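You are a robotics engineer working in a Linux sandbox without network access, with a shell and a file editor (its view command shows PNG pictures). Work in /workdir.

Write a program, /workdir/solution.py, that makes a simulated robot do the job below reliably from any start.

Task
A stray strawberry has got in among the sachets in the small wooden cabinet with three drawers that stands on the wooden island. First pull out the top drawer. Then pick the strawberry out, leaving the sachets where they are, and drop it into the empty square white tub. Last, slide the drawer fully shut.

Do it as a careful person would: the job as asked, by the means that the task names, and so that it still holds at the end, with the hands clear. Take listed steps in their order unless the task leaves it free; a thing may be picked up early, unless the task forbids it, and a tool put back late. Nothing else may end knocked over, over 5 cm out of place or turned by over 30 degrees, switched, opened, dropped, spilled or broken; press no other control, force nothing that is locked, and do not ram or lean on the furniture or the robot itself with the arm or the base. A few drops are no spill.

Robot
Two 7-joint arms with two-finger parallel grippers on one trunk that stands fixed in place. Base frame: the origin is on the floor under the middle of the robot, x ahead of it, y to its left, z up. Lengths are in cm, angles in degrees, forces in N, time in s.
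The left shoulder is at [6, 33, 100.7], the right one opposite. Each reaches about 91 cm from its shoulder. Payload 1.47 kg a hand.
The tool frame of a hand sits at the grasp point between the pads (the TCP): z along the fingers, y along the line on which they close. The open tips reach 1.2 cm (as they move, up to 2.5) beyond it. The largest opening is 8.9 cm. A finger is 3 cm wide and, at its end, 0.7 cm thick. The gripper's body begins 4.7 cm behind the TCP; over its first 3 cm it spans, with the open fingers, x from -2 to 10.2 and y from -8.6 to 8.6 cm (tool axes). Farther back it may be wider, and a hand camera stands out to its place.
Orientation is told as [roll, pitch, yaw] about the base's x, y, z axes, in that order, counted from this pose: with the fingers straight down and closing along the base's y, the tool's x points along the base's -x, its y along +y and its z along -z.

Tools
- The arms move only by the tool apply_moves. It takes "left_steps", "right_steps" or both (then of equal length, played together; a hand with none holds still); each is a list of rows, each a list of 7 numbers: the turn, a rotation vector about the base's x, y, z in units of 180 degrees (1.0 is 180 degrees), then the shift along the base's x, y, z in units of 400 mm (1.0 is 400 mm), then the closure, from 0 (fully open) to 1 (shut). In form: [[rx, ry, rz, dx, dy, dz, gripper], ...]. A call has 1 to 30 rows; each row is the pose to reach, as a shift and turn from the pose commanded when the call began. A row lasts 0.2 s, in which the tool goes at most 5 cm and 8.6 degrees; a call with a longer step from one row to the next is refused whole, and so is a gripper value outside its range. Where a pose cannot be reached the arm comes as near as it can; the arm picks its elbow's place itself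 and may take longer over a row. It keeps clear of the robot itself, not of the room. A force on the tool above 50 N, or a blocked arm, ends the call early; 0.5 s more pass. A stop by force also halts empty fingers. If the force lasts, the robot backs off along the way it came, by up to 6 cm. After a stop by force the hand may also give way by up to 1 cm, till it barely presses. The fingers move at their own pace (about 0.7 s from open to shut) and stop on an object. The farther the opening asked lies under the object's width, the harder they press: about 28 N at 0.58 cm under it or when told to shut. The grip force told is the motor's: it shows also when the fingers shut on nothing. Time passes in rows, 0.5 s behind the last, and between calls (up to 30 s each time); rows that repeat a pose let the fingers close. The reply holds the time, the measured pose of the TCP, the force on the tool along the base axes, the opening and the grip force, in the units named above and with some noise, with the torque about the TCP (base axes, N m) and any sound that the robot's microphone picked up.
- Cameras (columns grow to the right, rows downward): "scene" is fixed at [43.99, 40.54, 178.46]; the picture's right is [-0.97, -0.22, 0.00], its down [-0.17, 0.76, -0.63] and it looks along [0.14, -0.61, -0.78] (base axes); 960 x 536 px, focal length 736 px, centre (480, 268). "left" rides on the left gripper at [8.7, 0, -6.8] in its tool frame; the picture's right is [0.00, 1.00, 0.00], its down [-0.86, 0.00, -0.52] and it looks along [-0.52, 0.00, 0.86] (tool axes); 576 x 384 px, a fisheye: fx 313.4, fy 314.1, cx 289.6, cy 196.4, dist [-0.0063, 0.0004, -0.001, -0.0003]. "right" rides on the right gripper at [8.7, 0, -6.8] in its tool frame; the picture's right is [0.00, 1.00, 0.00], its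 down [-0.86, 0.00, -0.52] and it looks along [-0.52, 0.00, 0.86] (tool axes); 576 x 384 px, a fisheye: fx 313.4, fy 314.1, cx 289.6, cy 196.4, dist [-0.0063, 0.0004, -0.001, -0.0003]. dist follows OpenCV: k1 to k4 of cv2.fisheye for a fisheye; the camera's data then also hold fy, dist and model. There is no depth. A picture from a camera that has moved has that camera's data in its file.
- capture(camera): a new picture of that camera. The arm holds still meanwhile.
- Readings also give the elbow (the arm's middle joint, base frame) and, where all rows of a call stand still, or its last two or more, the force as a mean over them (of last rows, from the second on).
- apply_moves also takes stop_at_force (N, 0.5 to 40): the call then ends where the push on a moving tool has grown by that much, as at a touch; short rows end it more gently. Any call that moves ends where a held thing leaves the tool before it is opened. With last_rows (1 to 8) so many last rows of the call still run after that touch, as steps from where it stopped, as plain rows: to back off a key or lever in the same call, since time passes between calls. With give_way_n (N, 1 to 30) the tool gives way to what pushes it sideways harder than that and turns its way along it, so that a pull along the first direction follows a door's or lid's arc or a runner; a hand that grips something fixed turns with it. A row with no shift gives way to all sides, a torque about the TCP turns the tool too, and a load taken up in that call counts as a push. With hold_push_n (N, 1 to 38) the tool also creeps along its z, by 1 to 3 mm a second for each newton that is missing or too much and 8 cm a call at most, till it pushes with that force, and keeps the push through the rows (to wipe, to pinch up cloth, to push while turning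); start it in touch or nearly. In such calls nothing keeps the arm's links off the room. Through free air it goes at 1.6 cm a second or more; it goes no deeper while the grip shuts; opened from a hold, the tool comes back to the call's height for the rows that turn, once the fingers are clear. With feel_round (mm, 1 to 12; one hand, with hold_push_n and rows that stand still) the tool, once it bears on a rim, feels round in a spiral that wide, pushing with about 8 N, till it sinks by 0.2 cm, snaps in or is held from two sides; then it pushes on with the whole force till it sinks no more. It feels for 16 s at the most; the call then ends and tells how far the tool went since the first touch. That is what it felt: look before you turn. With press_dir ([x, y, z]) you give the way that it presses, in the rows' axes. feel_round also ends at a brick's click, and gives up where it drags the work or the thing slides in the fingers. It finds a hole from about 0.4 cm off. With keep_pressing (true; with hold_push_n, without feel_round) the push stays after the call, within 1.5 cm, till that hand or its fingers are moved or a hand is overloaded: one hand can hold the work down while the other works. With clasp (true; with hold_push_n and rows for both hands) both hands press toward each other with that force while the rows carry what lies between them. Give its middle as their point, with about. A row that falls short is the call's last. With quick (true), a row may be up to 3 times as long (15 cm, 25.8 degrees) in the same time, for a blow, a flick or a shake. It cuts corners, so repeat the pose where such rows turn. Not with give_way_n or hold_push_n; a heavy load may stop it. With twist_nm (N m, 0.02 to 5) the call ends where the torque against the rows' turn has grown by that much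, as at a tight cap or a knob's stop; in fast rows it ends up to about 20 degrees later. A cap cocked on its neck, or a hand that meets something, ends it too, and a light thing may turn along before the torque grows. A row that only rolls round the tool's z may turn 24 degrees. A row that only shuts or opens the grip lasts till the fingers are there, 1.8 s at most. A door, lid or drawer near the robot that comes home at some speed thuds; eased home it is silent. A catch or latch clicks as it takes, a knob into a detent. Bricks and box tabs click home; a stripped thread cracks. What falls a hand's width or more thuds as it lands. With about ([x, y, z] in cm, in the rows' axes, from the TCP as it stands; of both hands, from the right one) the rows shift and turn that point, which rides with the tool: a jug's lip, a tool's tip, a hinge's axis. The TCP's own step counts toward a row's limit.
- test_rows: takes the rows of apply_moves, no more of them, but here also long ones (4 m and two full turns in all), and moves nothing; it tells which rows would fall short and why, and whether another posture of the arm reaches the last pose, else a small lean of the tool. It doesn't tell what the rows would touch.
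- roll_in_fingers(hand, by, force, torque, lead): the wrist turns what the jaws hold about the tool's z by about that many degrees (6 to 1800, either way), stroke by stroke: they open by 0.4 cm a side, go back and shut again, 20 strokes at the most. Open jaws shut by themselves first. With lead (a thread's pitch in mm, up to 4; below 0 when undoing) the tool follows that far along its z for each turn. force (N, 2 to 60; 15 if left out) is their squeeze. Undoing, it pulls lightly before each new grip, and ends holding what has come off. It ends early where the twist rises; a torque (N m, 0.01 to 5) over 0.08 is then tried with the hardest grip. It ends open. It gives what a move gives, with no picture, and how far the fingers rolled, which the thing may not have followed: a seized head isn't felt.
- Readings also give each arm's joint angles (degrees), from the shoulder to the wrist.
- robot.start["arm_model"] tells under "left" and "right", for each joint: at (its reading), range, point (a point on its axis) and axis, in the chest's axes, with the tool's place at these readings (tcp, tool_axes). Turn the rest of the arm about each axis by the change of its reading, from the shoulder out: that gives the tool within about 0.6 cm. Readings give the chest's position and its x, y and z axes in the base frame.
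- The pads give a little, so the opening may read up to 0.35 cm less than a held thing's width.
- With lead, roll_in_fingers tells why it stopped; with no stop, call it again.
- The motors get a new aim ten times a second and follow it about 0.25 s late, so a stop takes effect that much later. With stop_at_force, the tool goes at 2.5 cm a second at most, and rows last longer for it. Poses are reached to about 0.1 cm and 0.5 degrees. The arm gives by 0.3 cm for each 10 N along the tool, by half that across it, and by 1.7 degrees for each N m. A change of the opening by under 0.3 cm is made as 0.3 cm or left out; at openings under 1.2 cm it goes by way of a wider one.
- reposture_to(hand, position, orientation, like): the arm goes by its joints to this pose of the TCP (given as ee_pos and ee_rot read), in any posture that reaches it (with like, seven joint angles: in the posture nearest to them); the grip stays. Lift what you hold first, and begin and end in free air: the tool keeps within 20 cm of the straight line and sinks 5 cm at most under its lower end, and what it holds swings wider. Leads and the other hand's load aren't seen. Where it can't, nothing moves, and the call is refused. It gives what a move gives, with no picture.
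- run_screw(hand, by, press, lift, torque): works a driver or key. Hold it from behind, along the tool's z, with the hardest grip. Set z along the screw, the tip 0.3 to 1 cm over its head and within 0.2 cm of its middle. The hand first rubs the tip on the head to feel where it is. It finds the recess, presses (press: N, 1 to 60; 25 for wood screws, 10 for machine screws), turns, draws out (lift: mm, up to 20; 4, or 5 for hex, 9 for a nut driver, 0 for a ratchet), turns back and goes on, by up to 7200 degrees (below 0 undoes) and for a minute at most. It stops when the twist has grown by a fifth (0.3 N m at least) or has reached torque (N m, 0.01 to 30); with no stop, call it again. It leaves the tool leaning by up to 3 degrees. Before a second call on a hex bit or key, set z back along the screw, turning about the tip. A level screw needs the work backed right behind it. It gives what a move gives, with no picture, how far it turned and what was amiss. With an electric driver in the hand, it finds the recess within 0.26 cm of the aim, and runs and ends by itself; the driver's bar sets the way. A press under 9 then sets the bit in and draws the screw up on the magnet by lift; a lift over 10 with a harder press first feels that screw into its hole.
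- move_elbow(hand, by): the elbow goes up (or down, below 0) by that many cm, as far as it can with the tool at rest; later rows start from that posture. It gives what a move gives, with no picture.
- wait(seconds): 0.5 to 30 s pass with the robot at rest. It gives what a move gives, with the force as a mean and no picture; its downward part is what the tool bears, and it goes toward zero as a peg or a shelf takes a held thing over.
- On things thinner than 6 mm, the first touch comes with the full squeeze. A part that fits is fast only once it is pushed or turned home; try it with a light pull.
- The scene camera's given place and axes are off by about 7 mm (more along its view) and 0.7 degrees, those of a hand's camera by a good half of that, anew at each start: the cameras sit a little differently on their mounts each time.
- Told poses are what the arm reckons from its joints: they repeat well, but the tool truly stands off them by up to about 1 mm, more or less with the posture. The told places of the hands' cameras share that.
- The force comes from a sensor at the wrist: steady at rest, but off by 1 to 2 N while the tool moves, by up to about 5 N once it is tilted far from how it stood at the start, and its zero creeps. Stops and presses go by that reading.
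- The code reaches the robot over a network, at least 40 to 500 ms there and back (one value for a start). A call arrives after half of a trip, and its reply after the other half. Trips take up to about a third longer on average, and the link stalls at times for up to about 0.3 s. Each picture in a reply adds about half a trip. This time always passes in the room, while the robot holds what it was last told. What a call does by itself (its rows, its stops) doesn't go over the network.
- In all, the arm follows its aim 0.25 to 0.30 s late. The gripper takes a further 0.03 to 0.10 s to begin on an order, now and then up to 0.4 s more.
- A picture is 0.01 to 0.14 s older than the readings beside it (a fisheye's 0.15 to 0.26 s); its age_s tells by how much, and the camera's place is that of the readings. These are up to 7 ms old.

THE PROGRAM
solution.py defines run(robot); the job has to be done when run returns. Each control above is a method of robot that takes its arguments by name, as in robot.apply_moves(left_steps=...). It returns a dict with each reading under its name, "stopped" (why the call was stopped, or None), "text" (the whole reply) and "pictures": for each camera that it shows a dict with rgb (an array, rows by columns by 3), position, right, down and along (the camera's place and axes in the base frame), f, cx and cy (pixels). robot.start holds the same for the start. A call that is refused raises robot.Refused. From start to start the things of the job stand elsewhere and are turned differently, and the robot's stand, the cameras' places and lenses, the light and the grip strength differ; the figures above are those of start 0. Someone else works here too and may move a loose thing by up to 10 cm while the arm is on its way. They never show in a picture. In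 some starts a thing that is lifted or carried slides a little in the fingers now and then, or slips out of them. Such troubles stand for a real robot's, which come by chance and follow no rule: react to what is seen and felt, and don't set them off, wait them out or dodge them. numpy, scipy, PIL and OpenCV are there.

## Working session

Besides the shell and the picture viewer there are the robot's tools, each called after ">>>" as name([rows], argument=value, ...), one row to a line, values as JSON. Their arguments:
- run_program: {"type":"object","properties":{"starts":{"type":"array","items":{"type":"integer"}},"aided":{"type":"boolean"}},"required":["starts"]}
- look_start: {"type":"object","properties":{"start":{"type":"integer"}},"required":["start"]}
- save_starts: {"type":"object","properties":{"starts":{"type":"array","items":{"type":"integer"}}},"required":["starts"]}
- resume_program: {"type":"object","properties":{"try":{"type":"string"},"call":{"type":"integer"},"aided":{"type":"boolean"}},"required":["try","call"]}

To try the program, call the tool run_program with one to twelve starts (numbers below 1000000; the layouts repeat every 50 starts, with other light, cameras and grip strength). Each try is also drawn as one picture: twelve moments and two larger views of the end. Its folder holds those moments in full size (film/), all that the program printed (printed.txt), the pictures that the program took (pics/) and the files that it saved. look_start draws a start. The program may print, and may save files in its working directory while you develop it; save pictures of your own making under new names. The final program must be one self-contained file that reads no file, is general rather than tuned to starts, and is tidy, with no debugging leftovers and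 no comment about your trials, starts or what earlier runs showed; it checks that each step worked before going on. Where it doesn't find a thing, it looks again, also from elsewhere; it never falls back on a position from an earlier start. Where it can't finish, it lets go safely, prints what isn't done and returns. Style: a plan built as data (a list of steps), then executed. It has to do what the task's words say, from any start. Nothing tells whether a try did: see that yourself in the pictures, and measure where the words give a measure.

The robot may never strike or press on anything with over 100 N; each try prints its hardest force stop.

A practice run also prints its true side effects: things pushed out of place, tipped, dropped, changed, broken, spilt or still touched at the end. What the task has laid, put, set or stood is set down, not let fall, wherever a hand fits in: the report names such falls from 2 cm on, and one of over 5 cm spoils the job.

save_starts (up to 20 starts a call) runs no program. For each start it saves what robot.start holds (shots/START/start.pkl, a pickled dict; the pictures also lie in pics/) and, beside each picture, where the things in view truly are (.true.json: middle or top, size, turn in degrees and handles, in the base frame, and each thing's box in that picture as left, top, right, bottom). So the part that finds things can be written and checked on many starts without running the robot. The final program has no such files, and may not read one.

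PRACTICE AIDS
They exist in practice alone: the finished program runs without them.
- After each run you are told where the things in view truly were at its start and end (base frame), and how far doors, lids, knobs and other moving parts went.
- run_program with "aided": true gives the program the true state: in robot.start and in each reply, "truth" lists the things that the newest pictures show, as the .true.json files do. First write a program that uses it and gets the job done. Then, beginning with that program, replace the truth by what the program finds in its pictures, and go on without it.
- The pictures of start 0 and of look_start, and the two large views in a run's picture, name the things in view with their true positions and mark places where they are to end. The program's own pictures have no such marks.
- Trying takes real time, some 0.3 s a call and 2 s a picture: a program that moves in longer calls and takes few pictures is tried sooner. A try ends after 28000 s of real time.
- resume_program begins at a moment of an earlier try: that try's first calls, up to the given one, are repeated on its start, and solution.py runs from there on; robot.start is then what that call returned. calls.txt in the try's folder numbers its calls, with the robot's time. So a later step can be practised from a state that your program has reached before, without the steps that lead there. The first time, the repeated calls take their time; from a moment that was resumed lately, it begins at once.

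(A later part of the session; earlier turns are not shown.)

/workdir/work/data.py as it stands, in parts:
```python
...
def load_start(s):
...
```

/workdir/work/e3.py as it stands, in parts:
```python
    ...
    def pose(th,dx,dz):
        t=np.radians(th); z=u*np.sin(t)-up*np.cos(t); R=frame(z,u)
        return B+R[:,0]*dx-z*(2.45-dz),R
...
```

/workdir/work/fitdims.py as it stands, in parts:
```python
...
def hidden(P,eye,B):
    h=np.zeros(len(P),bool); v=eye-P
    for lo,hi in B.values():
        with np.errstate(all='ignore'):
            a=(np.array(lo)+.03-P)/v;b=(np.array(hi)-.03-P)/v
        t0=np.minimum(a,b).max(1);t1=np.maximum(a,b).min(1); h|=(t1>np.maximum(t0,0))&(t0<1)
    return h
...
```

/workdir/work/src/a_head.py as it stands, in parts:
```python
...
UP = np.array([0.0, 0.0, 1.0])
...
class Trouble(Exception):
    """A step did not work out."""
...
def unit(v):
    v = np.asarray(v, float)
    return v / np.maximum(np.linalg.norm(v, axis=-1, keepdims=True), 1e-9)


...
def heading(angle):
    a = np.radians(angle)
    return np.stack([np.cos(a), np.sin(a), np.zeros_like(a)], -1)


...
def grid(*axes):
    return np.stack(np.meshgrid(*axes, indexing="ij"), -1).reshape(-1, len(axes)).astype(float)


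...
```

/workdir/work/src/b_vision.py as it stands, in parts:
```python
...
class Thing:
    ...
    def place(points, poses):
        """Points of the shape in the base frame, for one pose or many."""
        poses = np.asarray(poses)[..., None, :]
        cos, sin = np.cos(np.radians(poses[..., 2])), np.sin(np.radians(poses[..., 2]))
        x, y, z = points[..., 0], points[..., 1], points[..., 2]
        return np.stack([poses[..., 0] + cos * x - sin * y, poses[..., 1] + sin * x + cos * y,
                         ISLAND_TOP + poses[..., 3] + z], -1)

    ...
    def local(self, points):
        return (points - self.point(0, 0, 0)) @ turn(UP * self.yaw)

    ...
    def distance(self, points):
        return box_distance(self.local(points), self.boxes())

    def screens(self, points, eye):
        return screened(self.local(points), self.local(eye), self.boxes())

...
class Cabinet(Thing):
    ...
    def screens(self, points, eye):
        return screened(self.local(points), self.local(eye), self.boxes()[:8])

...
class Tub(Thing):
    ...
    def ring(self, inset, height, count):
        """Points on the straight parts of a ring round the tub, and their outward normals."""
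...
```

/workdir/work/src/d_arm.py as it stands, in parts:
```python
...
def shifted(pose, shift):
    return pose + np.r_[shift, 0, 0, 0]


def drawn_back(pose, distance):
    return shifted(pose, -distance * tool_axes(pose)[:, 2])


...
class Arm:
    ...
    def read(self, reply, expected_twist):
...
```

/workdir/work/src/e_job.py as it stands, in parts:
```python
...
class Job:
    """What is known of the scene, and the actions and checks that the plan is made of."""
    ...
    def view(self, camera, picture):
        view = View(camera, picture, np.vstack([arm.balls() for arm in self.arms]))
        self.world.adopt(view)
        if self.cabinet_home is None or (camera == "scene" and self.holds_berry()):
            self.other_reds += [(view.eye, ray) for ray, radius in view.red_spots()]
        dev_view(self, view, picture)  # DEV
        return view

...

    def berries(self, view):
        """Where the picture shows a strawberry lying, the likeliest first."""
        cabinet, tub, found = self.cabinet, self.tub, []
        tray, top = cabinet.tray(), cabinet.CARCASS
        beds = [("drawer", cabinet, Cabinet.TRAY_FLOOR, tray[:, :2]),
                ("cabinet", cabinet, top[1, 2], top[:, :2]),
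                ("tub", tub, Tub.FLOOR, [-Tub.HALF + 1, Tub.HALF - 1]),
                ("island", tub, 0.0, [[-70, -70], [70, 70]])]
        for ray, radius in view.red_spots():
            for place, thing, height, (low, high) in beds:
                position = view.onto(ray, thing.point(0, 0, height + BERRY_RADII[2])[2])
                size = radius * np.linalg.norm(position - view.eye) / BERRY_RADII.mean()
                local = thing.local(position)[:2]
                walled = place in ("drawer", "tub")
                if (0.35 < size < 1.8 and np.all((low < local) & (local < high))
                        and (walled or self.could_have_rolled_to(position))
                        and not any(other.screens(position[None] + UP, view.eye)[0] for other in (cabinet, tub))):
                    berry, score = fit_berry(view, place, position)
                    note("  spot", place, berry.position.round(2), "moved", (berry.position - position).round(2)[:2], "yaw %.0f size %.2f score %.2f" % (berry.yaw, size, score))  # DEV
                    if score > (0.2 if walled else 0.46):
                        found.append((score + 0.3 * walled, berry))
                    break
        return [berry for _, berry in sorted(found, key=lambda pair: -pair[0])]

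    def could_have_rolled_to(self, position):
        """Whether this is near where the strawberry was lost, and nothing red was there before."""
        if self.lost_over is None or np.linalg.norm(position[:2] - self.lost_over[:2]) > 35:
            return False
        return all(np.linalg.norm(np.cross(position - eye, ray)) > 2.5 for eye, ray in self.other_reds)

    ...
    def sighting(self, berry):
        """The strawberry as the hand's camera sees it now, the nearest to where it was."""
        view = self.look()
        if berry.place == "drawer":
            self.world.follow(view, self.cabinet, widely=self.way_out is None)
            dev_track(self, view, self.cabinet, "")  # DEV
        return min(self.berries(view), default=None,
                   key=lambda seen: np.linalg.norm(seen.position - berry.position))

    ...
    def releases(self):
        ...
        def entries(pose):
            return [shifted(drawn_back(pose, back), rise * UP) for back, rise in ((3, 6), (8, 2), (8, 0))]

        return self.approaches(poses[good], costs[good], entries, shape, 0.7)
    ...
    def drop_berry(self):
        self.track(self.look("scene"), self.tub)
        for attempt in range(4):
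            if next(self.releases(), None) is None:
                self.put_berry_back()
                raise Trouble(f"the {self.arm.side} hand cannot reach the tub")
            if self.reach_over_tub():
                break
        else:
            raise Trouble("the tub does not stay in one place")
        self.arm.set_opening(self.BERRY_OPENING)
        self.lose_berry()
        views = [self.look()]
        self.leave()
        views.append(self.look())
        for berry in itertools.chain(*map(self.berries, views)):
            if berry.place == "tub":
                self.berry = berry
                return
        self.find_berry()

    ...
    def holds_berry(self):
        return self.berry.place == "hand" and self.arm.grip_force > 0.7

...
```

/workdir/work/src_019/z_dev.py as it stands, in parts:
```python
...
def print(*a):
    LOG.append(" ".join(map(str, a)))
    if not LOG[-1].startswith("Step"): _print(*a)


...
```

```bash
cd /workdir/work && cat ed.py build.py summ.py && cat > e1.py <<'EOF'
from ed import *
p = "src/e_job.py"
s = open(p).read()
def rep(a, b):
    global s
    assert s.count(a) == 1, (s.count(a), a)
    s = s.replace(a, b)
rep('''    def berries(self, view):
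''', '''    def hidden(self, position, eye):
        """The share of a strawberry lying there that the cabinet and the tub hide from the eye."""
        points = position + 2 * unit(eye - position) + grid(*[[-0.8, 0.8]] * 3)
        return np.mean(self.cabinet.screens(points, eye) | self.tub.screens(points, eye))

    def berries(self, view):
''')
rep('''                        and (walled or self.could_have_rolled_to(position))
                        and not any(other.screens(position[None] + UP, view.eye)[0] for other in (cabinet, tub))):
''', '''                        and (walled or self.could_have_rolled_to(position)) and self.hidden(position, view.eye) < 1):
''')
rep('''        """The strawberry as the hand's camera sees it now, the nearest to where it was."""
''', '''        """The strawberry as the hand's camera sees it now; as it was, if its place is out of sight."""
''')
rep('''        return min(self.berries(view), default=None,
''', '''        return min(self.berries(view), default=berry if self.hidden(berry.position, view.eye) > 0.3 else None,
''')
rep('''            return [shifted(drawn_back(pose, back), rise * UP) for back, rise in ((3, 6), (8, 2), (8, 0))]
''', '''            steep = [(3, 6)] if np.linalg.norm(pose[3:5]) < 55 else []
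            return [shifted(drawn_back(pose, back), rise * UP) for back, rise in steep + [(8, 2), (8, 0)]]
''')
rep('''            raise Trouble("the tub does not stay in one place")
''', '''            raise Trouble("the tub does not stay in one place")
        if not self.holds_berry():
            raise Trouble("the strawberry has slipped out")
''')
open(p, "w").write(s)
EOF
python3 e1.py && python3 build.py && cat t_cover.py && ls ../ && ls ../runs* | head
```

```text
def sub(f,a,b,n=1):
    p='/workdir/work/src/'+f; s=open(p).read(); assert s.count(a)>=1,(f,a)
    if n==1: assert s.count(a)==1,(f,a,s.count(a))
    open(p,'w').write(s.replace(a,b))
def between(f,a,b,new):
    """replace from the start of a up to (not including) b"""
    p='/workdir/work/src/'+f; s=open(p).read(); assert s.count(a)==1,(f,a,s.count(a))
    i=s.index(a); j=s.index(b,i+len(a)); open(p,'w').write(s[:i]+new+s[j:])
import sys,re
parts=['a_head','b_vision','c_robot0','d_arm','e_job']
def source(final=False,extra=()):
    s=''.join(open(f'/workdir/work/src/{n}.py').read() for n in parts)
    if final: return ''.join(l for l in s.splitlines(True) if not l.rstrip().endswith('# DEV'))
    return s+open('/workdir/work/src/z_dev.py').read()+''.join(open(e).read() for e in extra)
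if __name__=='__main__':
    a=sys.argv[1:]
    s=source('final' in a,[x for x in a if x!='final']); compile(s,'solution.py','exec'); open('/workdir/solution.py','w').write(s); print(len(s.splitlines()),'lines')
import sys,glob,re,os
for d in sorted(sum((glob.glob(f'/workdir/runs/{a}*') for a in sys.argv[1:]),[]),key=lambda p:(p.split('/')[-1][:3],int(p.split('start')[-1]))):
    L=open(d+'/log.txt' if os.path.exists(d+'/log.txt') else d+'/printed.txt').read().splitlines(); print('==',os.path.basename(d),'test_rows',sum('test_rows' in l for l in L),'looks',sum('see #' in l for l in L),L[-2][:90],L[-1])
    held=False; out=[]
    for l in L:
        t=re.match(r'\[(\d+)\]',l); t=t.group(0) if t else ''
        if l.startswith('Trouble') or 'Traceback' in l or 'unwind' in l: out.append('\n   '+l[:150]+'\n  ')
        if 'heard' in l: out.append(t+'HEARD '+l.split('heard')[1][:25])
        m=re.search(r'grip ([\d.]+) -> ([\d.]+) ([\d.]+) F \[(.*?)\]',l)
        if m:
            a=float(m.group(1)); F=[float(x) for x in m.group(4).split()]
            held=a==0
            if held: out.append(t+'grip dF %s'%[round(x-y,1) for x,y in zip(F,F0)])
            elif a<3.5: out.append(t+'BERRY %s>%s %sN'%m.groups()[:3])
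        m=re.search(r'move .* F \[(.*?)\]',l)
        if m:
            F=[float(x) for x in m.group(1).split()]
            if held: out.append('slide%s%s'%([round(x-y,1) for x,y in zip(F,F0)],'S' if 'stopped' in l else ''))
            else: F0=F
        if ' drag ' in l: out.append(l)
        if ' width ' in l: out.append(l.split('] ')[1])
        if 'see #' in l and ('False' in l or 'find' in l): out.append(t+'MISS '+' '.join(l.split()[2:7]))
    print('  ',' '.join(out))
1549 lines
import sys,time
from data import *
from build import source
exec(source()); print=_print
class Mock:
    class Refused(Exception): pass
    def __init__(s,d): s.start=d
def note(*a,**k): pass
def setup(s):
    d,cab,tub=load_start(s); j=Job(Mock(d)); j.cabinet.pose[:]=[*cab,0,12]; j.tub.pose[:]=[*tub,0,0]; j.world.found=[j.cabinet,j.tub]
    j.park=lambda a:None; j.stand_clear=lambda:None; return j
def plan(j,b):
    drag=[0]
    for k in range(2):
        o={a:j.grasps(a,b) for a in j.arms}
        if not any(len(p) for p,c in o.values()): return None,0,b
        j.choose_arm(o); poses,costs=o[j.arm]; ok=j.arm.spare_reach(poses)>0.25
        if ok.any(): return next(j.grasp_approaches(b,poses[ok],costs[ok]),None),drag[0],b
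        j.pull=lambda x:drag.__setitem__(0,x)
        try: j.draw_cabinet_nearer(poses)
        except Trouble: return None,99,b
        j.cabinet.pose[:2]-=drag[0]*j.cabinet.inward[:2]; b=b._replace(position=b.position-drag[0]*j.cabinet.inward)
    return None,drag[0],b
def tell(j,ap,b):
    it=(b.position-ap.target[:3])@tool_axes(ap.target)
    return '%s t%.0f a%.1f d%.2f'%(j.arm.side[0],np.hypot(*ap.target[3:5]),-it[0],fingertip(3.0)-it[2])
if __name__=='__main__':
  for s in (list(map(int,sys.argv[1:])) or range(30)):
    j=setup(s); t=time.time(); ap,drag,b=plan(j,Berry('drawer',j.cabinet.point(4.45-12,0,24.45),j.cabinet.yaw+90))
    print(s,'drag',drag,tell(j,ap,b) if ap else None,'az %.0f'%(bearing(ap.target[3:5])-j.cabinet.yaw),'%.1fs'%(time.time()-t),end=' | ',flush=True)
pics
runs
shots
solution.py
start0
work
003_start0
004_start0
005_start0
008_start0
009_start0
010_start0
011_start0
012_start0
013_start0
014_start0
```

```bash
cd /workdir/runs && grep -l -i "held\|slip\|leaves\|left the" */log.txt */printed.txt 2>/dev/null | head; grep -h -i "Trouble" */log.txt | cut -c1-150 | sed 's/[-0-9.]\+//g' | sort | uniq -c | sort -rn | head -20; ls | wc -l
```

```text
019_start24/log.txt
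019_start25/log.txt
008_start0/printed.txt
009_start0/printed.txt
019_start24/printed.txt
019_start25/printed.txt
     22 Trouble: the strawberry is nowhere to be seen
      5 Trouble: there is no room for the fingers round the strawberry
      5 Trouble: the strawberry does not stay in one place
      5 Trouble: the right hand stopped on its way: test drop at [    ]
      2 Trouble: the right hand stopped on its way: stopped in row  (right hand): the held thing left the tool; the commanded pose is now the measured one
      2 Trouble: the left hand stopped on its way: test drop at [     ]
      2 Trouble: it found no way there; nothing moved
      1 Trouble: the tub does not stay in one place
      1 Trouble: the right hand stopped on its way: test drop at [   ]
67
```

```bash
cd /workdir/runs && grep -B8 -A3 "Trouble: the right hand stopped" 019_start24/log.txt | cut -c1-260; echo; cat 019_start24/printed.txt | tail -20 | cut -c1-400; ls 019_start24
```

```text
[61] grip 2.82 -> 3.11 5.6 F [-0.1  0.2  0.1] [  66.15  -18.33  114.45   12.4    -1.57 -187.2 ]
[66] move right [  66.2  -18.3  122.9   32.3   -4.  -187. ] -> [ 0.   -0.06  0.09 -0.21 -0.05  0.19] [-13.  12.  38.  74. -24.  69.  32.] F [-0.3 -0.1 -0.3] grip 3.11 6.2 None []
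Step: drop the strawberry into the tub
[66]   see #9 scene tub None [0.72, 0.9] [ 63.09  14.52 -20.68   0.02   0.  ] 
[66] approach [  61.8   13.5  100.7   38.4   32.  -140.2] spare 15.0 clear 1.58
[66] approach [  61.8   13.5  100.7   38.4   32.  -140.2] spare 15.0 clear 1.58
[70] move right [  67.6   -6.4  123.    32.    -4.  -186.9] -> [-0.01  0.12 -0.19 -0.1   0.01  0.  ] [ 12.  31.  35.  46. -40.  83.  43.] F [ 0.1 -0.1 -0.3] grip 3.11 5.9 None []
[72] move right [  57.1    9.6  112.9   38.4   32.  -140.2] -> [  3.09  -4.72   3.02  -2.02 -10.53 -13.79] [-13.  12.  54.  95. -22.  37.  23.] F [-0.1 -0.1 -0.1] grip 2.84 0.1 stopped in row 11 (right hand): the held thing left the tool; the commanded pose is
Trouble: the right hand stopped on its way: stopped in row 11 (right hand): the held thing left the tool; the commanded pose is now the measured one
[72] grip 4.6 -> 4.64 0.1 F [ 0.1 -0.2  0. ] [  60.14    4.87  115.91   36.41   21.45 -154.02]
[72]   see #10 scene cabinet True [0.98, 5.1] [ 74.04 -19.18  -6.96   0.06  11.9 ] 
Step: pick the strawberry out

Trouble: the right hand stopped on its way: stopped in row 11 (right hand): the held thing left the tool; the commanded pose is now the measured one
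Trouble: there is no room for the fingers round the strawberry
Trouble: there is no room for the fingers round the strawberry
Trouble: there is no room for the fingers round the strawberry
Trouble: there is no room for the fingers round the strawberry
Trouble: there is no room for the fingers round the strawberry
Not done: pick the strawberry out; drop the strawberry into the tub; slide the drawer shut
cpu 13.6
calls.txt
film.png
log.txt
printed.txt
solution.py
views.pkl
```

```bash
cd /workdir/work && cat data.py && python3 - <<'EOF'
from data import *
import numpy as np
for s in range(30):
    d,cab,tub=load_start(s)
    c,sn=np.cos(np.radians(cab[2])),np.sin(np.radians(cab[2]))
    v=np.array(tub[:2])-cab[:2]
    print(s,np.round(cab,0),'tub local',np.round([c*v[0]+sn*v[1],-sn*v[0]+c*v[1]],0),end=' | ')
EOF
```

```text
import pickle,json,numpy as np,os
def starts(): return sorted(int(s) for s in os.listdir('/workdir/shots'))
def load_start(s):
    d=pickle.load(open(f'/workdir/shots/{s}/start.pkl','rb')); th={}
    for c in ['scene','left','right']:
        for t in json.load(open(f'/workdir/shots/{s}/pics/000_{c}.true.json'))['things']: th.setdefault(t['name'],t)
    dr=th['sweetener drawer']; a=-np.array(dr['axis']); h=np.array(dr['handles'][0])
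    yaw=np.degrees(np.arctan2(a[1],a[0])); a/=np.linalg.norm(a)
    cab=np.r_[(h+4.45*a)[:2],yaw]; t=th['plastic tub']
    return d,cab,np.r_[t['centre'][:2],t['yaw']]
0 [77. -7.  1.] tub local [-10.  11.] | 1 [79. -3.  6.] tub local [-18.   3.] | 2 [75. -9. -0.] tub local [-9.  9.] | 3 [79.  0.  3.] tub local [-21.  14.] | 4 [ 80. -19.  -6.] tub local [-24.  27.] | 5 [85.  5.  6.] tub local [-21.  40.] | 6 [91. -7.  1.] tub local [-21.  33.] | 7 [ 73. -17.  -5.] tub local [-20.  17.] | 8 [81.  2.  6.] tub local [-25.  13.] | 9 [72.  3.  3.] tub local [-11.   6.] | 10 [ 75. -10.  -4.] tub local [-19.  -5.] | 11 [ 64. -64. -40.] tub local [-26.  -0.] | 12 [ 79. -11.   3.] tub local [-15.  40.] | 13 [71. -2.  2.] tub local [-14.  -5.] | 14 [ 81. -21.  -7.] tub local [-28.  13.] | 15 [ 70. -22.  -6.] tub local [-14.  22.] | 16 [80. -5.  1.] tub local [-23.   1.] | 17 [75. -7. -5.] tub local [-18.  11.] | 18 [80. -9.  2.] tub local [-22.  21.] | 19 [70. -6. -0.] tub local [-15.   9.] | 20 [80. -3.  2.] tub local [-26.  30.] | 21 [ 55. -71. -49.] tub local [-29.  29.] | 22 [ 78. -14.  -4.] tub local [-14.  -0.] | 23 [ 74. -14.  -1.] tub local [-17.  -1.] | 24 [ 74. -19.  -7.] tub local [-15.  32.] | 25 [77. -2.  4.] tub local [-16.  -1.] | 26 [76. -8.  5.] tub local [-12.   5.] | 27 [ 69. -10.  -0.] tub local [-13.  26.] | 28 [ 83. -15.  -5.] tub local [-31.  21.] | 29 [74. -3. -3.] tub local [-10.  20.] | 
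```

```bash
cd /workdir/work && cat > x4.py <<'EOF'


_run2, _travel = run, Job.travel
FAKE = {}


def fake(job, thing, size):
    rng = FAKE["rng"]
    for _ in range(100):
        d = heading(rng.uniform(0, 360))[:2] * rng.uniform(*size)
        thing.pose[:2] += d
        rim = job.tub.place(job.tub.ring(0, 5, 9)[0], job.tub.pose)
        if job.cabinet.distance(rim).min() > 0.5: break
        thing.pose[:2] -= d
    thing.pose[2] += rng.uniform(-10, 10)
    print("FAKE", thing.name, d.round(1))


_releases, _holds, _reach = Job.releases, Job.handle_holds, Job.reach_round_berry
def releases(self):
    if FAKE.get("kind") == 0:
        FAKE["kind"] = None; fake(self, self.tub, (4, 10))
    return _releases(self)
def take(self, stroke, _take=Job.take_handle):
    if FAKE.get("kind") == 1 or (FAKE.get("kind") == 3 and stroke > 0):
        FAKE["kind"] = None; fake(self, self.cabinet, (3, 6))
    return _take(self, stroke)
def reach(self):
    if FAKE.get("kind") == 2:
        FAKE["kind"] = 0; y = self.cabinet.local(self.berry.position)[1]
        d = (-np.sign(y) * 4) * np.cross(UP, self.cabinet.inward)
        self.berry = self.berry._replace(position=self.berry.position + d); print("FAKE berry", d.round(1))
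    return _reach(self)
Job.releases, Job.take_handle, Job.reach_round_berry = releases, take, reach


def run(robot):
    FAKE["rng"] = rng = np.random.default_rng(int(abs(sum(robot.start["left_ee_pos"])) * 100))
    FAKE["kind"] = int(rng.integers(4))
    _run2(robot)
EOF
python3 build.py x4.py && timeout 550 python3 t_all.py 017 018 2>&1 | tail -15 | cut -c1-200
```

```text
1589 lines
018_start17 5 right cabinet True [0.9, 4.8] [ 0.61  0.14  0.   -0.09] [ 0.67  0.18  0.   -0.05]
018_start17 9 scene tub None None [-0.28 -0.12] [-0.28 -0.12]
018_start18 8 right cabinet False [0.6, 0.4, 0.6, 0.4] [ 0.11 -0.16  0.07 -0.08] [ 0.11 -0.16  0.07 -0.08]
018_start18 10 right tub True [0.7, 1.1, 0.7, 1.1] [-0.02  0.15] [0.12 0.13]
018_start18 18 right cabinet True [0.73, 2.7, 0.73, 2.7] [ 0.1  -0.05  0.02  0.02] [ 0.11 -0.01  0.03  0.02]
018_start19 9 scene tub None None [0.05 0.21] [0.05 0.21]
018_start21 5 right cabinet True [0.74, 2.7, 0.74, 2.7] [ 0.05  0.08  0.03 -0.07] [ 0.05  0.01  0.02 -0.14]
018_start21 8 right cabinet False [0.28, -1.8, 0.28, -1.8] [ 0.16 -0.08 -0.01 -0.09] [ 0.16 -0.08 -0.01 -0.09]
018_start21 14 right cabinet True [0.71, 2.5, 0.71, 2.5] [ 0.16 -0.09 -0.01 -0.09] [ 0.17 -0.09 -0.   -0.09]
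018_start4 9 scene tub True [0.65, 1.1, 0.98, 3.5] [-0.24 -0.95] [0.05 0.19]
018_start7 3 right cabinet True [0.54, 0.5, 0.91, 5.9] [-0.54 -1.17 -0.02 -0.09] [ 0.21 -0.05 -0.04 -0.1 ]
018_start7 5 right cabinet True [0.71, 2.4, 0.71, 2.4] [ 0.2  -0.02 -0.01 -0.06] [ 0.31  0.04  0.02 -0.08]
018_start7 9 scene tub True [1.0, 3.7] [-0.25 -0.46] [-0.25 -0.47]
cabinet 237 of 240 median [0.13 0.08 0.03 0.06] p90 [0.31 0.19 0.08 0.11] share [0.79 0.92] t 0.11
tub 58 of 65 median [0.085 0.11 ] p90 [0.22 0.23] share [0.83 0.94] t 0.04
```

>>> run_program(starts=[50,51,54,55,58,60,61,63,66,69,72,77])

```text
start 50: the program ran to its end; ended at 121 s after 57 calls; force stops 0; side effects: none; picture: runs/031_start50/film.png
truly, at the start (base frame, cm): sweetener drawer middle [79.8, -7.3, 113.2], slid to 0.0 (shut 0.0, open 12.0); strawberry middle [81.2, -7.3, 112.4], turned -89.0 degrees; plastic tub middle [67.1, 3.1, 93.0], turned 15.0 degrees
truly, at the end (base frame, cm): sweetener drawer middle [79.8, -7.3, 113.2], slid to 0.0 (shut 0.0, open 12.0); strawberry middle [65.2, 1.6, 89.8], turned -133.0 degrees; plastic tub middle [67.1, 3.1, 93.0], turned 15.0 degrees
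truly, parts that move: sweetener drawer slides from 0 (shut) to 120 (open) mm: 0 at the start, 0 to 119.5 on the way, 0 at the end; salt drawer slides from 0 (shut) to 120 (open) mm: 0 at the start, 0 to 0 on the way, 0 at the end; pepper drawer slides from 0 (shut) to 120 (open) mm: 0 at the start, 0 to 0 on the way, 0 at the end; call key slides from 0 (shut) to 3 (open) mm: -0 at the start, -0 to -0 on the way, -0 at the end; 9 key slides from 0 (shut) to 3 (open) mm: -0 at the start, -0 to -0 on the way, -0 at the end; 6 key slides from 0 (shut) to 3 (open) mm: -0 at the start, -0 to -0 on the way, -0 at the end; 0 key slides from 0 (shut) to 3 (open) mm: -0 at the start, -0 to -0 on the way, -0 at the end; 3 key slides from 0 (shut) to 3 (open) mm: -0 at the start, -0 to -0 on the way, -0 at the end
FAKE tub [5.4 6.2]
The job is done.
cpu 9.6

start 51: the program ran to its end; ended at 133 s after 70 calls; force stops 0; side effects: none; picture: runs/031_start51/film.png
truly, at the start (base frame, cm): sweetener drawer middle [81.8, -2.7, 113.2], slid to 0.0 (shut 0.0, open 12.0); strawberry middle [83.2, -2.6, 112.4], turned -84.0 degrees; plastic tub middle [61.0, -1.4, 93.0], turned -94.0 degrees
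truly, at the end (base frame, cm): sweetener drawer middle [82.4, -2.8, 113.2], slid to 0.0 (shut 0.0, open 12.0); strawberry middle [59.8, -2.2, 89.8], turned -60.0 degrees; plastic tub middle [61.0, -1.4, 93.0], turned -94.0 degrees
truly, parts that move: sweetener drawer slides from 0 (shut) to 120 (open) mm: 0 at the start, 0 to 120 on the way, 0 at the end; salt drawer slides from 0 (shut) to 120 (open) mm: 0 at the start, 0 to 0 on the way, 0 at the end; pepper drawer slides from 0 (shut) to 120 (open) mm: 0 at the start, 0 to 0 on the way, 0 at the end; call key slides from 0 (shut) to 3 (open) mm: -0 at the start, -0 to -0 on the way, -0 at the end; 9 key slides from 0 (shut) to 3 (open) mm: -0 at the start, -0 to -0 on the way, -0 at the end; 6 key slides from 0 (shut) to 3 (open) mm: -0 at the start, -0 to -0 on the way, -0 at the end; 0 key slides from 0 (shut) to 3 (open) mm: -0 at the start, -0 to -0 on the way, -0 at the end; 3 key slides from 0 (shut) to 3 (open) mm: -0 at the start, -0 to -0 on the way, -0 at the end
FAKE cabinet [ 1.  -3.2]
The job is done.
cpu 9.1

start 54: the program ran to its end; ended at 108 s after 60 calls; force stops 0; side effects: none; picture: runs/031_start54/film.png
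truly, at the start (base frame, cm): sweetener drawer middle [82.6, -19.4, 113.2], slid to 0.0 (shut 0.0, open 12.0); strawberry middle [84.0, -19.6, 112.4], turned -96.0 degrees; plastic tub middle [58.2, 9.9, 93.0], turned -175.0 degrees
truly, at the end (base frame, cm): sweetener drawer middle [82.5, -19.4, 113.2], slid to 0.0 (shut 0.0, open 12.0); strawberry middle [59.7, 9.7, 89.7], turned -54.0 degrees; plastic tub middle [58.2, 9.9, 93.0], turned -175.0 degrees
truly, parts that move: sweetener drawer slides from 0 (shut) to 120 (open) mm: 0 at the start, 0 to 119.4 on the way, 0 at the end; salt drawer slides from 0 (shut) to 120 (open) mm: 0 at the start, 0 to 0 on the way, 0 at the end; pepper drawer slides from 0 (shut) to 120 (open) mm: 0 at the start, 0 to 0 on the way, 0 at the end; call key slides from 0 (shut) to 3 (open) mm: -0 at the start, -0 to -0 on the way, -0 at the end; 9 key slides from 0 (shut) to 3 (open) mm: -0 at the start, -0 to -0 on the way, -0 at the end; 6 key slides from 0 (shut) to 3 (open) mm: -0 at the start, -0 to -0 on the way, -0 at the end; 0 key slides from 0 (shut) to 3 (open) mm: -0 at the start, -0 to -0 on the way, -0 at the end; 3 key slides from 0 (shut) to 3 (open) mm: -0 at the start, -0 to -0 on the way, -0 at the end
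FAKE cabinet [-4.7  0.8]
The job is done.
cpu 10.4

start 55: the program ran to its end; ended at 146 s after 78 calls; force stops 0; side effects: none; picture: runs/031_start55/film.png
truly, at the start (base frame, cm): sweetener drawer middle [88.4, 5.1, 113.2], slid to 0.0 (shut 0.0, open 12.0); strawberry middle [89.8, 5.3, 112.4], turned -84.0 degrees; plastic tub middle [59.6, 42.0, 93.0], turned -127.0 degrees
truly, at the end (base frame, cm): sweetener drawer middle [88.7, 5.0, 113.2], slid to 0.01 (shut 0.0, open 12.0); strawberry middle [59.5, 42.0, 89.7], turned -65.0 degrees; plastic tub middle [59.6, 42.0, 93.0], turned -127.0 degrees
truly, parts that move: sweetener drawer slides from 0 (shut) to 120 (open) mm: 0 at the start, 0 to 120 on the way, 0.1 at the end; salt drawer slides from 0 (shut) to 120 (open) mm: 0 at the start, 0 to 0 on the way, 0 at the end; pepper drawer slides from 0 (shut) to 120 (open) mm: 0 at the start, 0 to 0 on the way, 0 at the end; call key slides from 0 (shut) to 3 (open) mm: -0 at the start, -0 to -0 on the way, -0 at the end; 9 key slides from 0 (shut) to 3 (open) mm: -0 at the start, -0 to -0 on the way, -0 at the end; 6 key slides from 0 (shut) to 3 (open) mm: -0 at the start, -0 to -0 on the way, -0 at the end; 0 key slides from 0 (shut) to 3 (open) mm: -0 at the start, -0 to -0 on the way, -0 at the end; 3 key slides from 0 (shut) to 3 (open) mm: -0 at the start, -0 to -0 on the way, -0 at the end
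FAKE cabinet [ 3.3 -4.1]
The job is done.
cpu 11.5

start 58: the program ran to its end; ended at 180 s after 76 calls; force stops 0; side effects: none; picture: runs/031_start58/film.png
truly, at the start (base frame, cm): sweetener drawer middle [84.0, 2.2, 113.2], slid to 0.0 (shut 0.0, open 12.0); strawberry middle [85.4, 2.4, 112.4], turned -84.0 degrees; plastic tub middle [54.9, 11.8, 93.0], turned -99.0 degrees
truly, at the end (base frame, cm): sweetener drawer middle [84.5, 2.3, 113.2], slid to 0.0 (shut 0.0, open 12.0); strawberry middle [55.3, 10.8, 89.7], turned -115.0 degrees; plastic tub middle [54.9, 11.8, 93.0], turned -99.0 degrees
truly, parts that move: sweetener drawer slides from 0 (shut) to 120 (open) mm: 0 at the start, 0 to 120 on the way, 0 at the end; salt drawer slides from 0 (shut) to 120 (open) mm: 0 at the start, 0 to 0 on the way, 0 at the end; pepper drawer slides from 0 (shut) to 120 (open) mm: 0 at the start, 0 to 0 on the way, 0 at the end; call key slides from 0 (shut) to 3 (open) mm: -0 at the start, -0 to -0 on the way, -0 at the end; 9 key slides from 0 (shut) to 3 (open) mm: -0 at the start, -0 to -0 on the way, -0 at the end; 6 key slides from 0 (shut) to 3 (open) mm: -0 at the start, -0 to -0 on the way, -0 at the end; 0 key slides from 0 (shut) to 3 (open) mm: -0 at the start, -0 to -0 on the way, -0 at the end; 3 key slides from 0 (shut) to 3 (open) mm: -0 at the start, -0 to -0 on the way, -0 at the end
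FAKE tub [4.4 8.7]
The job is done.
cpu 12.8

start 60: the program ran to its end; ended at 114 s after 63 calls; force stops 0; side effects: none; picture: runs/031_start60/film.png
truly, at the start (base frame, cm): sweetener drawer middle [77.7, -9.9, 113.2], slid to 0.0 (shut 0.0, open 12.0); strawberry middle [79.1, -10.0, 112.4], turned -94.0 degrees; plastic tub middle [55.3, -13.5, 93.0], turned 73.0 degrees
truly, at the end (base frame, cm): sweetener drawer middle [77.7, -9.8, 113.2], slid to 0.01 (shut 0.0, open 12.0); strawberry middle [56.5, -13.0, 89.7], turned -68.0 degrees; plastic tub middle [55.3, -13.5, 93.0], turned 73.0 degrees
truly, parts that move: sweetener drawer slides from 0 (shut) to 120 (open) mm: 0 at the start, 0 to 120 on the way, 0.1 at the end; salt drawer slides from 0 (shut) to 120 (open) mm: 0 at the start, 0 to 0 on the way, 0 at the end; pepper drawer slides from 0 (shut) to 120 (open) mm: 0 at the start, 0 to 0 on the way, 0 at the end; call key slides from 0 (shut) to 3 (open) mm: -0 at the start, -0 to -0 on the way, -0 at the end; 9 key slides from 0 (shut) to 3 (open) mm: -0 at the start, -0 to -0 on the way, -0 at the end; 6 key slides from 0 (shut) to 3 (open) mm: -0 at the start, -0 to -0 on the way, -0 at the end; 0 key slides from 0 (shut) to 3 (open) mm: -0 at the start, -0 to -0 on the way, -0 at the end; 3 key slides from 0 (shut) to 3 (open) mm: -0 at the start, -0 to -0 on the way, -0 at the end
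FAKE cabinet [-1.3 -3.7]
The job is done.
cpu 9.0

start 61: the program ran to its end; ended at 114 s after 56 calls; force stops 0; side effects: none; picture: runs/031_start61/film.png
truly, at the start (base frame, cm): sweetener drawer middle [65.9, -66.3, 113.2], slid to 0.0 (shut 0.0, open 12.0); strawberry middle [67.0, -67.2, 112.4], turned -130.0 degrees; plastic tub middle [43.5, -48.0, 93.0], turned 123.0 degrees
truly, at the end (base frame, cm): sweetener drawer middle [65.9, -66.3, 113.2], slid to 0.0 (shut 0.0, open 12.0); strawberry middle [44.5, -49.1, 89.7], turned -145.0 degrees; plastic tub middle [43.5, -48.0, 93.0], turned 123.0 degrees; sweetener sachet middle [63.7, -70.3, 111.3], turned -125.0 degrees; sweetener sachet middle [69.5, -63.4, 111.3], turned -120.0 degrees; salt drawer middle [65.9, -66.3, 102.6], slid to 0.0 (shut 0.0, open 12.0)
truly, parts that move: sweetener drawer slides from 0 (shut) to 120 (open) mm: 0 at the start, 0 to 119 on the way, 0 at the end; salt drawer slides from 0 (shut) to 120 (open) mm: 0 at the start, 0 to 0 on the way, 0 at the end; pepper drawer slides from 0 (shut) to 120 (open) mm: 0 at the start, 0 to 0 on the way, 0 at the end; call key slides from 0 (shut) to 3 (open) mm: -0 at the start, -0 to -0 on the way, -0 at the end; 9 key slides from 0 (shut) to 3 (open) mm: -0 at the start, -0 to -0 on the way, -0 at the end; 6 key slides from 0 (shut) to 3 (open) mm: -0 at the start, -0 to -0 on the way, -0 at the end; 0 key slides from 0 (shut) to 3 (open) mm: -0 at the start, -0 to -0 on the way, -0 at the end; 3 key slides from 0 (shut) to 3 (open) mm: -0 at the start, -0 to -0 on the way, -0 at the end
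FAKE cabinet [-1.1 -4.1]
The job is done.
cpu 9.4

start 63: the program ran to its end; ended at 123 s after 57 calls; force stops 0; side effects: none; picture: runs/031_start63/film.png
truly, at the start (base frame, cm): sweetener drawer middle [73.6, -1.4, 113.2], slid to 0.0 (shut 0.0, open 12.0); strawberry middle [75.0, -1.4, 112.4], turned -88.0 degrees; plastic tub middle [56.8, -7.3, 93.0], turned 42.0 degrees; sweetener sachet middle [74.6, -5.9, 111.3], turned -83.0 degrees; sweetener sachet middle [74.3, 3.1, 111.3], turned -78.0 degrees
truly, at the end (base frame, cm): sweetener drawer middle [73.5, -1.4, 113.2], slid to 0.0 (shut 0.0, open 12.0); strawberry middle [55.2, -7.8, 89.8], turned -61.0 degrees; plastic tub middle [56.8, -7.3, 93.0], turned 42.0 degrees
truly, parts that move: sweetener drawer slides from 0 (shut) to 120 (open) mm: 0 at the start, 0 to 117.8 on the way, 0 at the end; salt drawer slides from 0 (shut) to 120 (open) mm: 0 at the start, 0 to 0 on the way, 0 at the end; pepper drawer slides from 0 (shut) to 120 (open) mm: 0 at the start, 0 to 0 on the way, 0 at the end; call key slides from 0 (shut) to 3 (open) mm: -0 at the start, -0 to -0 on the way, -0 at the end; 9 key slides from 0 (shut) to 3 (open) mm: -0 at the start, -0 to -0 on the way, -0 at the end; 6 key slides from 0 (shut) to 3 (open) mm: -0 at the start, -0 to -0 on the way, -0 at the end; 0 key slides from 0 (shut) to 3 (open) mm: -0 at the start, -0 to -0 on the way, -0 at the end; 3 key slides from 0 (shut) to 3 (open) mm: -0 at the start, -0 to -0 on the way, -0 at the end
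FAKE cabinet [-1.8  2.9]
The job is done.
cpu 9.8

start 66: the program ran to its end; ended at 151 s after 71 calls; force stops 0; side effects: none; picture: runs/031_start66/film.png
truly, at the start (base frame, cm): sweetener drawer middle [82.7, -4.7, 113.2], slid to 0.0 (shut 0.0, open 12.0); strawberry middle [84.1, -4.6, 112.4], turned -89.0 degrees; plastic tub middle [57.1, -4.6, 93.0], turned -149.0 degrees
truly, at the end (base frame, cm): sweetener drawer middle [82.3, -5.0, 113.2], slid to 0.0 (shut 0.0, open 12.0); strawberry middle [58.1, -3.4, 89.7], turned -67.0 degrees; plastic tub middle [57.1, -4.6, 93.0], turned -149.0 degrees
truly, parts that move: sweetener drawer slides from 0 (shut) to 120 (open) mm: 0 at the start, 0 to 120 on the way, 0 at the end; salt drawer slides from 0 (shut) to 120 (open) mm: 0 at the start, 0 to 0 on the way, 0 at the end; pepper drawer slides from 0 (shut) to 120 (open) mm: 0 at the start, 0 to 0 on the way, 0 at the end; call key slides from 0 (shut) to 3 (open) mm: -0 at the start, -0 to -0 on the way, -0 at the end; 9 key slides from 0 (shut) to 3 (open) mm: -0 at the start, -0 to -0 on the way, -0 at the end; 6 key slides from 0 (shut) to 3 (open) mm: -0 at the start, -0 to -0 on the way, -0 at the end; 0 key slides from 0 (shut) to 3 (open) mm: -0 at the start, -0 to -0 on the way, -0 at the end; 3 key slides from 0 (shut) to 3 (open) mm: -0 at the start, -0 to -0 on the way, -0 at the end
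FAKE tub [-6.1  1.2]
The job is done.
cpu 10.1

start 69: the program ran to its end; ended at 143 s after 65 calls; force stops 0; side effects: none; picture: runs/031_start69/film.png
truly, at the start (base frame, cm): sweetener drawer middle [73.1, -5.9, 113.2], slid to 0.0 (shut 0.0, open 12.0); strawberry middle [74.5, -5.9, 112.4], turned -90.0 degrees; plastic tub middle [54.7, 3.1, 93.0], turned 105.0 degrees; sweetener sachet middle [74.0, -1.4, 111.3], turned -80.0 degrees
truly, at the end (base frame, cm): sweetener drawer middle [73.1, -5.8, 113.2], slid to 0.01 (shut 0.0, open 12.0); strawberry middle [53.9, 2.5, 89.8], turned -55.0 degrees; plastic tub middle [54.7, 3.1, 93.0], turned 105.0 degrees; sweetener sachet middle [74.0, -10.3, 111.3], turned -85.0 degrees
truly, parts that move: sweetener drawer slides from 0 (shut) to 120 (open) mm: 0 at the start, 0 to 119.7 on the way, 0.1 at the end; salt drawer slides from 0 (shut) to 120 (open) mm: 0 at the start, 0 to 0 on the way, 0 at the end; pepper drawer slides from 0 (shut) to 120 (open) mm: 0 at the start, 0 to 0 on the way, 0 at the end; call key slides from 0 (shut) to 3 (open) mm: -0 at the start, -0 to -0 on the way, -0 at the end; 9 key slides from 0 (shut) to 3 (open) mm: -0 at the start, -0 to -0 on the way, -0 at the end; 6 key slides from 0 (shut) to 3 (open) mm: -0 at the start, -0 to -0 on the way, -0 at the end; 0 key slides from 0 (shut) to 3 (open) mm: -0 at the start, -0 to -0 on the way, -0 at the end; 3 key slides from 0 (shut) to 3 (open) mm: -0 at the start, -0 to -0 on the way, -0 at the end
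FAKE cabinet [-1. -3.]
The job is done.
cpu 12.8

start 72: the program ran to its end; ended at 125 s after 67 calls; force stops 0; side effects: none; picture: runs/031_start72/film.png
truly, at the start (base frame, cm): sweetener drawer middle [81.3, -14.5, 113.2], slid to 0.0 (shut 0.0, open 12.0); strawberry middle [82.7, -14.6, 112.4], turned -94.0 degrees; plastic tub middle [63.8, -13.6, 93.0], turned -136.0 degrees
truly, at the end (base frame, cm): sweetener drawer middle [81.3, -14.3, 113.2], slid to 0.0 (shut 0.0, open 12.0); strawberry middle [61.7, -14.2, 89.8], turned -72.0 degrees; plastic tub middle [63.8, -13.6, 93.0], turned -136.0 degrees
truly, parts that move: sweetener drawer slides from 0 (shut) to 120 (open) mm: 0 at the start, 0 to 119 on the way, 0 at the end; salt drawer slides from 0 (shut) to 120 (open) mm: 0 at the start, 0 to 0 on the way, 0 at the end; pepper drawer slides from 0 (shut) to 120 (open) mm: 0 at the start, 0 to 0 on the way, 0 at the end; call key slides from 0 (shut) to 3 (open) mm: -0 at the start, -0 to -0 on the way, -0 at the end; 9 key slides from 0 (shut) to 3 (open) mm: -0 at the start, -0 to -0 on the way, -0 at the end; 6 key slides from 0 (shut) to 3 (open) mm: -0 at the start, -0 to -0 on the way, -0 at the end; 0 key slides from 0 (shut) to 3 (open) mm: -0 at the start, -0 to -0 on the way, -0 at the end; 3 key slides from 0 (shut) to 3 (open) mm: -0 at the start, -0 to -0 on the way, -0 at the end
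FAKE berry [ 0.3  4.  -0. ]
FAKE tub [-0.7 -5.9]
The job is done.
cpu 10.0

start 77: the program ran to its end; ended at 114 s after 62 calls; force stops 0; side effects: none; picture: runs/031_start77/film.png
truly, at the start (base frame, cm): sweetener drawer middle [72.3, -10.0, 113.2], slid to 0.0 (shut 0.0, open 12.0); strawberry middle [73.7, -10.0, 112.4], turned -90.0 degrees; plastic tub middle [56.2, 16.2, 93.0], turned 2.0 degrees
truly, at the end (base frame, cm): sweetener drawer middle [72.2, -10.0, 113.2], slid to 0.0 (shut 0.0, open 12.0); strawberry middle [56.6, 16.9, 89.7], turned -46.0 degrees; plastic tub middle [56.2, 16.2, 93.0], turned 2.0 degrees; sweetener sachet middle [73.1, -14.5, 111.3], turned -85.0 degrees; sweetener sachet middle [73.2, -5.5, 111.3], turned -81.0 degrees
truly, parts that move: sweetener drawer slides from 0 (shut) to 120 (open) mm: 0 at the start, 0 to 120 on the way, 0 at the end; salt drawer slides from 0 (shut) to 120 (open) mm: 0 at the start, 0 to 0 on the way, 0 at the end; pepper drawer slides from 0 (shut) to 120 (open) mm: 0 at the start, 0 to 0 on the way, 0 at the end; call key slides from 0 (shut) to 3 (open) mm: -0 at the start, -0 to -0 on the way, -0 at the end; 9 key slides from 0 (shut) to 3 (open) mm: -0 at the start, -0 to -0 on the way, -0 at the end; 6 key slides from 0 (shut) to 3 (open) mm: -0 at the start, -0 to -0 on the way, -0 at the end; 0 key slides from 0 (shut) to 3 (open) mm: -0 at the start, -0 to -0 on the way, -0 at the end; clear key slides from 0 (shut) to 3 (open) mm: -0 at the start, -0 to -0 on the way, -0 at the end
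FAKE cabinet [-3.6  3. ]
The job is done.
cpu 9.4
```

```bash
cd /workdir/work && cp -r src src_031 && python3 summ.py 031 | cut -c1-700
```

```text
== 031_start50 test_rows 0 looks 15 The job is done. cpu 9.6
   [31]grip dF [0.1, 0.2, 0.3] slide[2.9, 1.2, 1.1] width 3.30 yaw 90 cab yaw 1 [57]BERRY 2.82>3.08 6.8N [73]MISS #10 right tub False [0.06, [73]MISS #10 right tub ('find', True) [100]grip dF [-0.1, -0.2, 0.0] slide[-2.6, 0.9, 0.1] slide[-7.1, -0.2, 0.6]
== 031_start51 test_rows 0 looks 17 The job is done. cpu 9.1
   [31]grip dF [0.2, -0.2, 0.9] slide[3.8, 0.2, 0.3] [46] drag 2.0 False [57]grip dF [0.4, -0.3, 0.7] slide[6.6, 0.0, 0.4] width 3.30 yaw 90 cab yaw 6 [79]BERRY 2.82>3.08 7.0N [112]grip dF [0.2, -0.4, -0.1] slide[-3.2, -0.6, 0.1] slide[-7.6, -1.7, 1.8] slide[-7.4, -1.3, 1.5] slide[-5.8, -1.3, 0.0]
== 031_start54 test_rows 4 looks 15 The job is done. cpu 10.4
   [24]MISS #4 right cabinet False [0.13, [24]MISS #4 right cabinet ('find', True) [32]grip dF [-0.4, 0.0, -0.1] slide[3.8, 0.7, -0.1] width 3.30 yaw 80 cab yaw -5 [57]BERRY 2.82>3.08 7.3N [90]grip dF [0.1, 0.0, 0.0] slide[-4.6, 0.5, 0.0] [100]HEARD : thud'] slide[-6.8, 0.4, -0.3]
== 031_start55 test_rows 4 looks 19 The job is done. cpu 11.5
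   [24]MISS #4 left cabinet False [0.2, [24]MISS #4 left cabinet ('find', True) [34]grip dF [-0.2, -0.1, 0.9] slide[5.5, -0.1, 1.0] [49] drag 11.0 False [60]grip dF [-0.4, 0.2, 0.1] slide[6.7, 1.0, 0.2] width 3.30 yaw 90 cab yaw 6 [84]BERRY 2.82>3.08 6.3N [120]grip dF [-2.0, 2.1, 0.0] slide[-4.3, -0.2, -0.2] slide[-7.6, 0.3, 1.1] slide[-8.5, -0.3, 1.9] slide[-6.3, -0.3, -0.3]
== 031_start58 test_rows 4 looks 20 The job is done. cpu 12.8
   [36]grip dF [-1.0, 0.1, -0.1] slide[2.8, 0.4, 0.1] [54] drag 9.5 False [68]grip dF [-0.3, -0.1, 0.1] slide[6.2, 0.4, 0.6] width 3.29 yaw 90 cab yaw 6 [98]BERRY 2.81>3.08 10.2N [106]MISS #12 scene tub False [0.34, [106]MISS #12 scene tub ('find', False) [116]MISS #13 left tub False [0.0, [116]MISS #13 left tub ('find', True) [148]grip dF [0.1, -0.2, 3.0] slide[-2.0, -0.5, -2.7] slide[-7.6, 0.3, 0.3] slide[-7.1, 0.3, -0.1] slide[-5.6, 0.1, -0.7] [171]MISS #20 left cabinet False [0.54, [171]MISS #20 left cabinet ('find', True)
== 031_start60 test_rows 4 looks 15 The job is done. cpu 9.0
   [30]grip dF [0.1, 0.1, 0.4] slide[3.9, 2.1, 0.2] width 3.30 yaw 80 cab yaw -4 [55]BERRY 2.82>3.04 6.3N [95]grip dF [-0.2, -0.1, 0.2] slide[-2.6, 0.1, -0.1] [105]HEARD : thud'] slide[-7.9, -0.6, 1.7]
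== 031_start61 test_rows 0 looks 15 The job is done. cpu 9.4
   [30]grip dF [-0.5, 0.3, 0.1] slide[3.5, -3.5, 0.2] width 3.30 yaw 50 cab yaw -40 [56]BERRY 2.82>3.09 5.8N [87]MISS #14 right cabinet False [0.13, [87]MISS #14 right cabinet ('find', True) [96]grip dF [-0.1, 0.7, 0.2] slide[-4.0, 3.3, -2.2] [106]HEARD : thud'] slide[-4.9, 4.0, -0.5]
== 031_start63 test_rows 0 looks 15 The job is done. cpu 9.8
   [32]grip dF [0.1, -0.3, 0.0] slide[5.5, 0.8, 0.3] width 3.30 yaw 90 cab yaw 3 [59]BERRY 2.82>3.07 6.6N [93]MISS #14 right cabinet False [0.26, [93]MISS #14 right cabinet ('find', True) [102]grip dF [0.0, -0.1, 0.7] slide[-5.2, -1.1, -0.1] slide[-7.8, -1.3, 1.3]
== 031_start66 test_rows 0 looks 18 The job is done. cpu 10.1
   [31]grip dF [0.1, 0.3, 1.1] slide[3.4, 0.5, 0.8] [48] drag 3.0 False [60]grip dF [-0.1, 0.0, 0.4] slide[6.1, 0.9, -0.1] width 3.30 yaw 90 cab yaw 1 [85]BERRY 2.82>3.08 6.9N [99]MISS #13 right tub False [0.0, [99]MISS #13 right tub ('find', True) [127]grip dF [0.0, 0.0, 0.1] slide[-2.2, 0.1, 0.3] slide[-4.8, -0.1, 0.2] slide[-5.7, 0.2, -0.2] slide[-8.1, -0.3, 2.4]
== 031_start69 test_rows 0 looks 18 The job is done. cpu 12.8
   [19]MISS #3 right cabinet False [0.41, [19]MISS #3 right cabinet ('find', True) [35]grip dF [1.3, -0.3, 2.1] slide[5.5, 0.4, 0.7] width 3.30 yaw 90 cab yaw 0 [73]BERRY 2.82>3.08 7.4N [111]MISS #17 right cabinet False [0.3, [111]MISS #17 right cabinet ('find', True) [121]grip dF [0.0, 0.3, 0.3] slide[-4.2, -1.0, 0.5] [132]HEARD : thud'] slide[-7.8, -0.2, 1.9]
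== 031_start72 test_rows 4 looks 17 The job is done. cpu 10.0
   [30]grip dF [0.0, 0.0, 0.4] slide[5.2, 0.1, -0.1] width 3.29 yaw 80 cab yaw -4 [63]BERRY 2.81>3.08 7.6N [77]MISS #12 right tub False [0.14, [77]MISS #12 right tub ('find', True) [103]grip dF [-0.6, -0.3, 0.1] slide[-4.5, -0.1, 0.0] slide[-6.6, 0.6, 0.1]
== 031_start77 test_rows 4 looks 15 The job is done. cpu 9.4
   [28]grip dF [0.5, 0.4, 1.0] slide[5.7, 1.1, 0.5] width 3.29 yaw 80 cab yaw -0 [53]BERRY 2.81>3.03 7.4N [88]MISS #14 right cabinet False [0.22, [88]MISS #14 right cabinet ('find', True) [95]grip dF [0.5, -0.3, 0.6] slide[-2.8, 0.9, -0.2] [105]HEARD : thud'] slide[-8.6, 0.2, 2.0]
```

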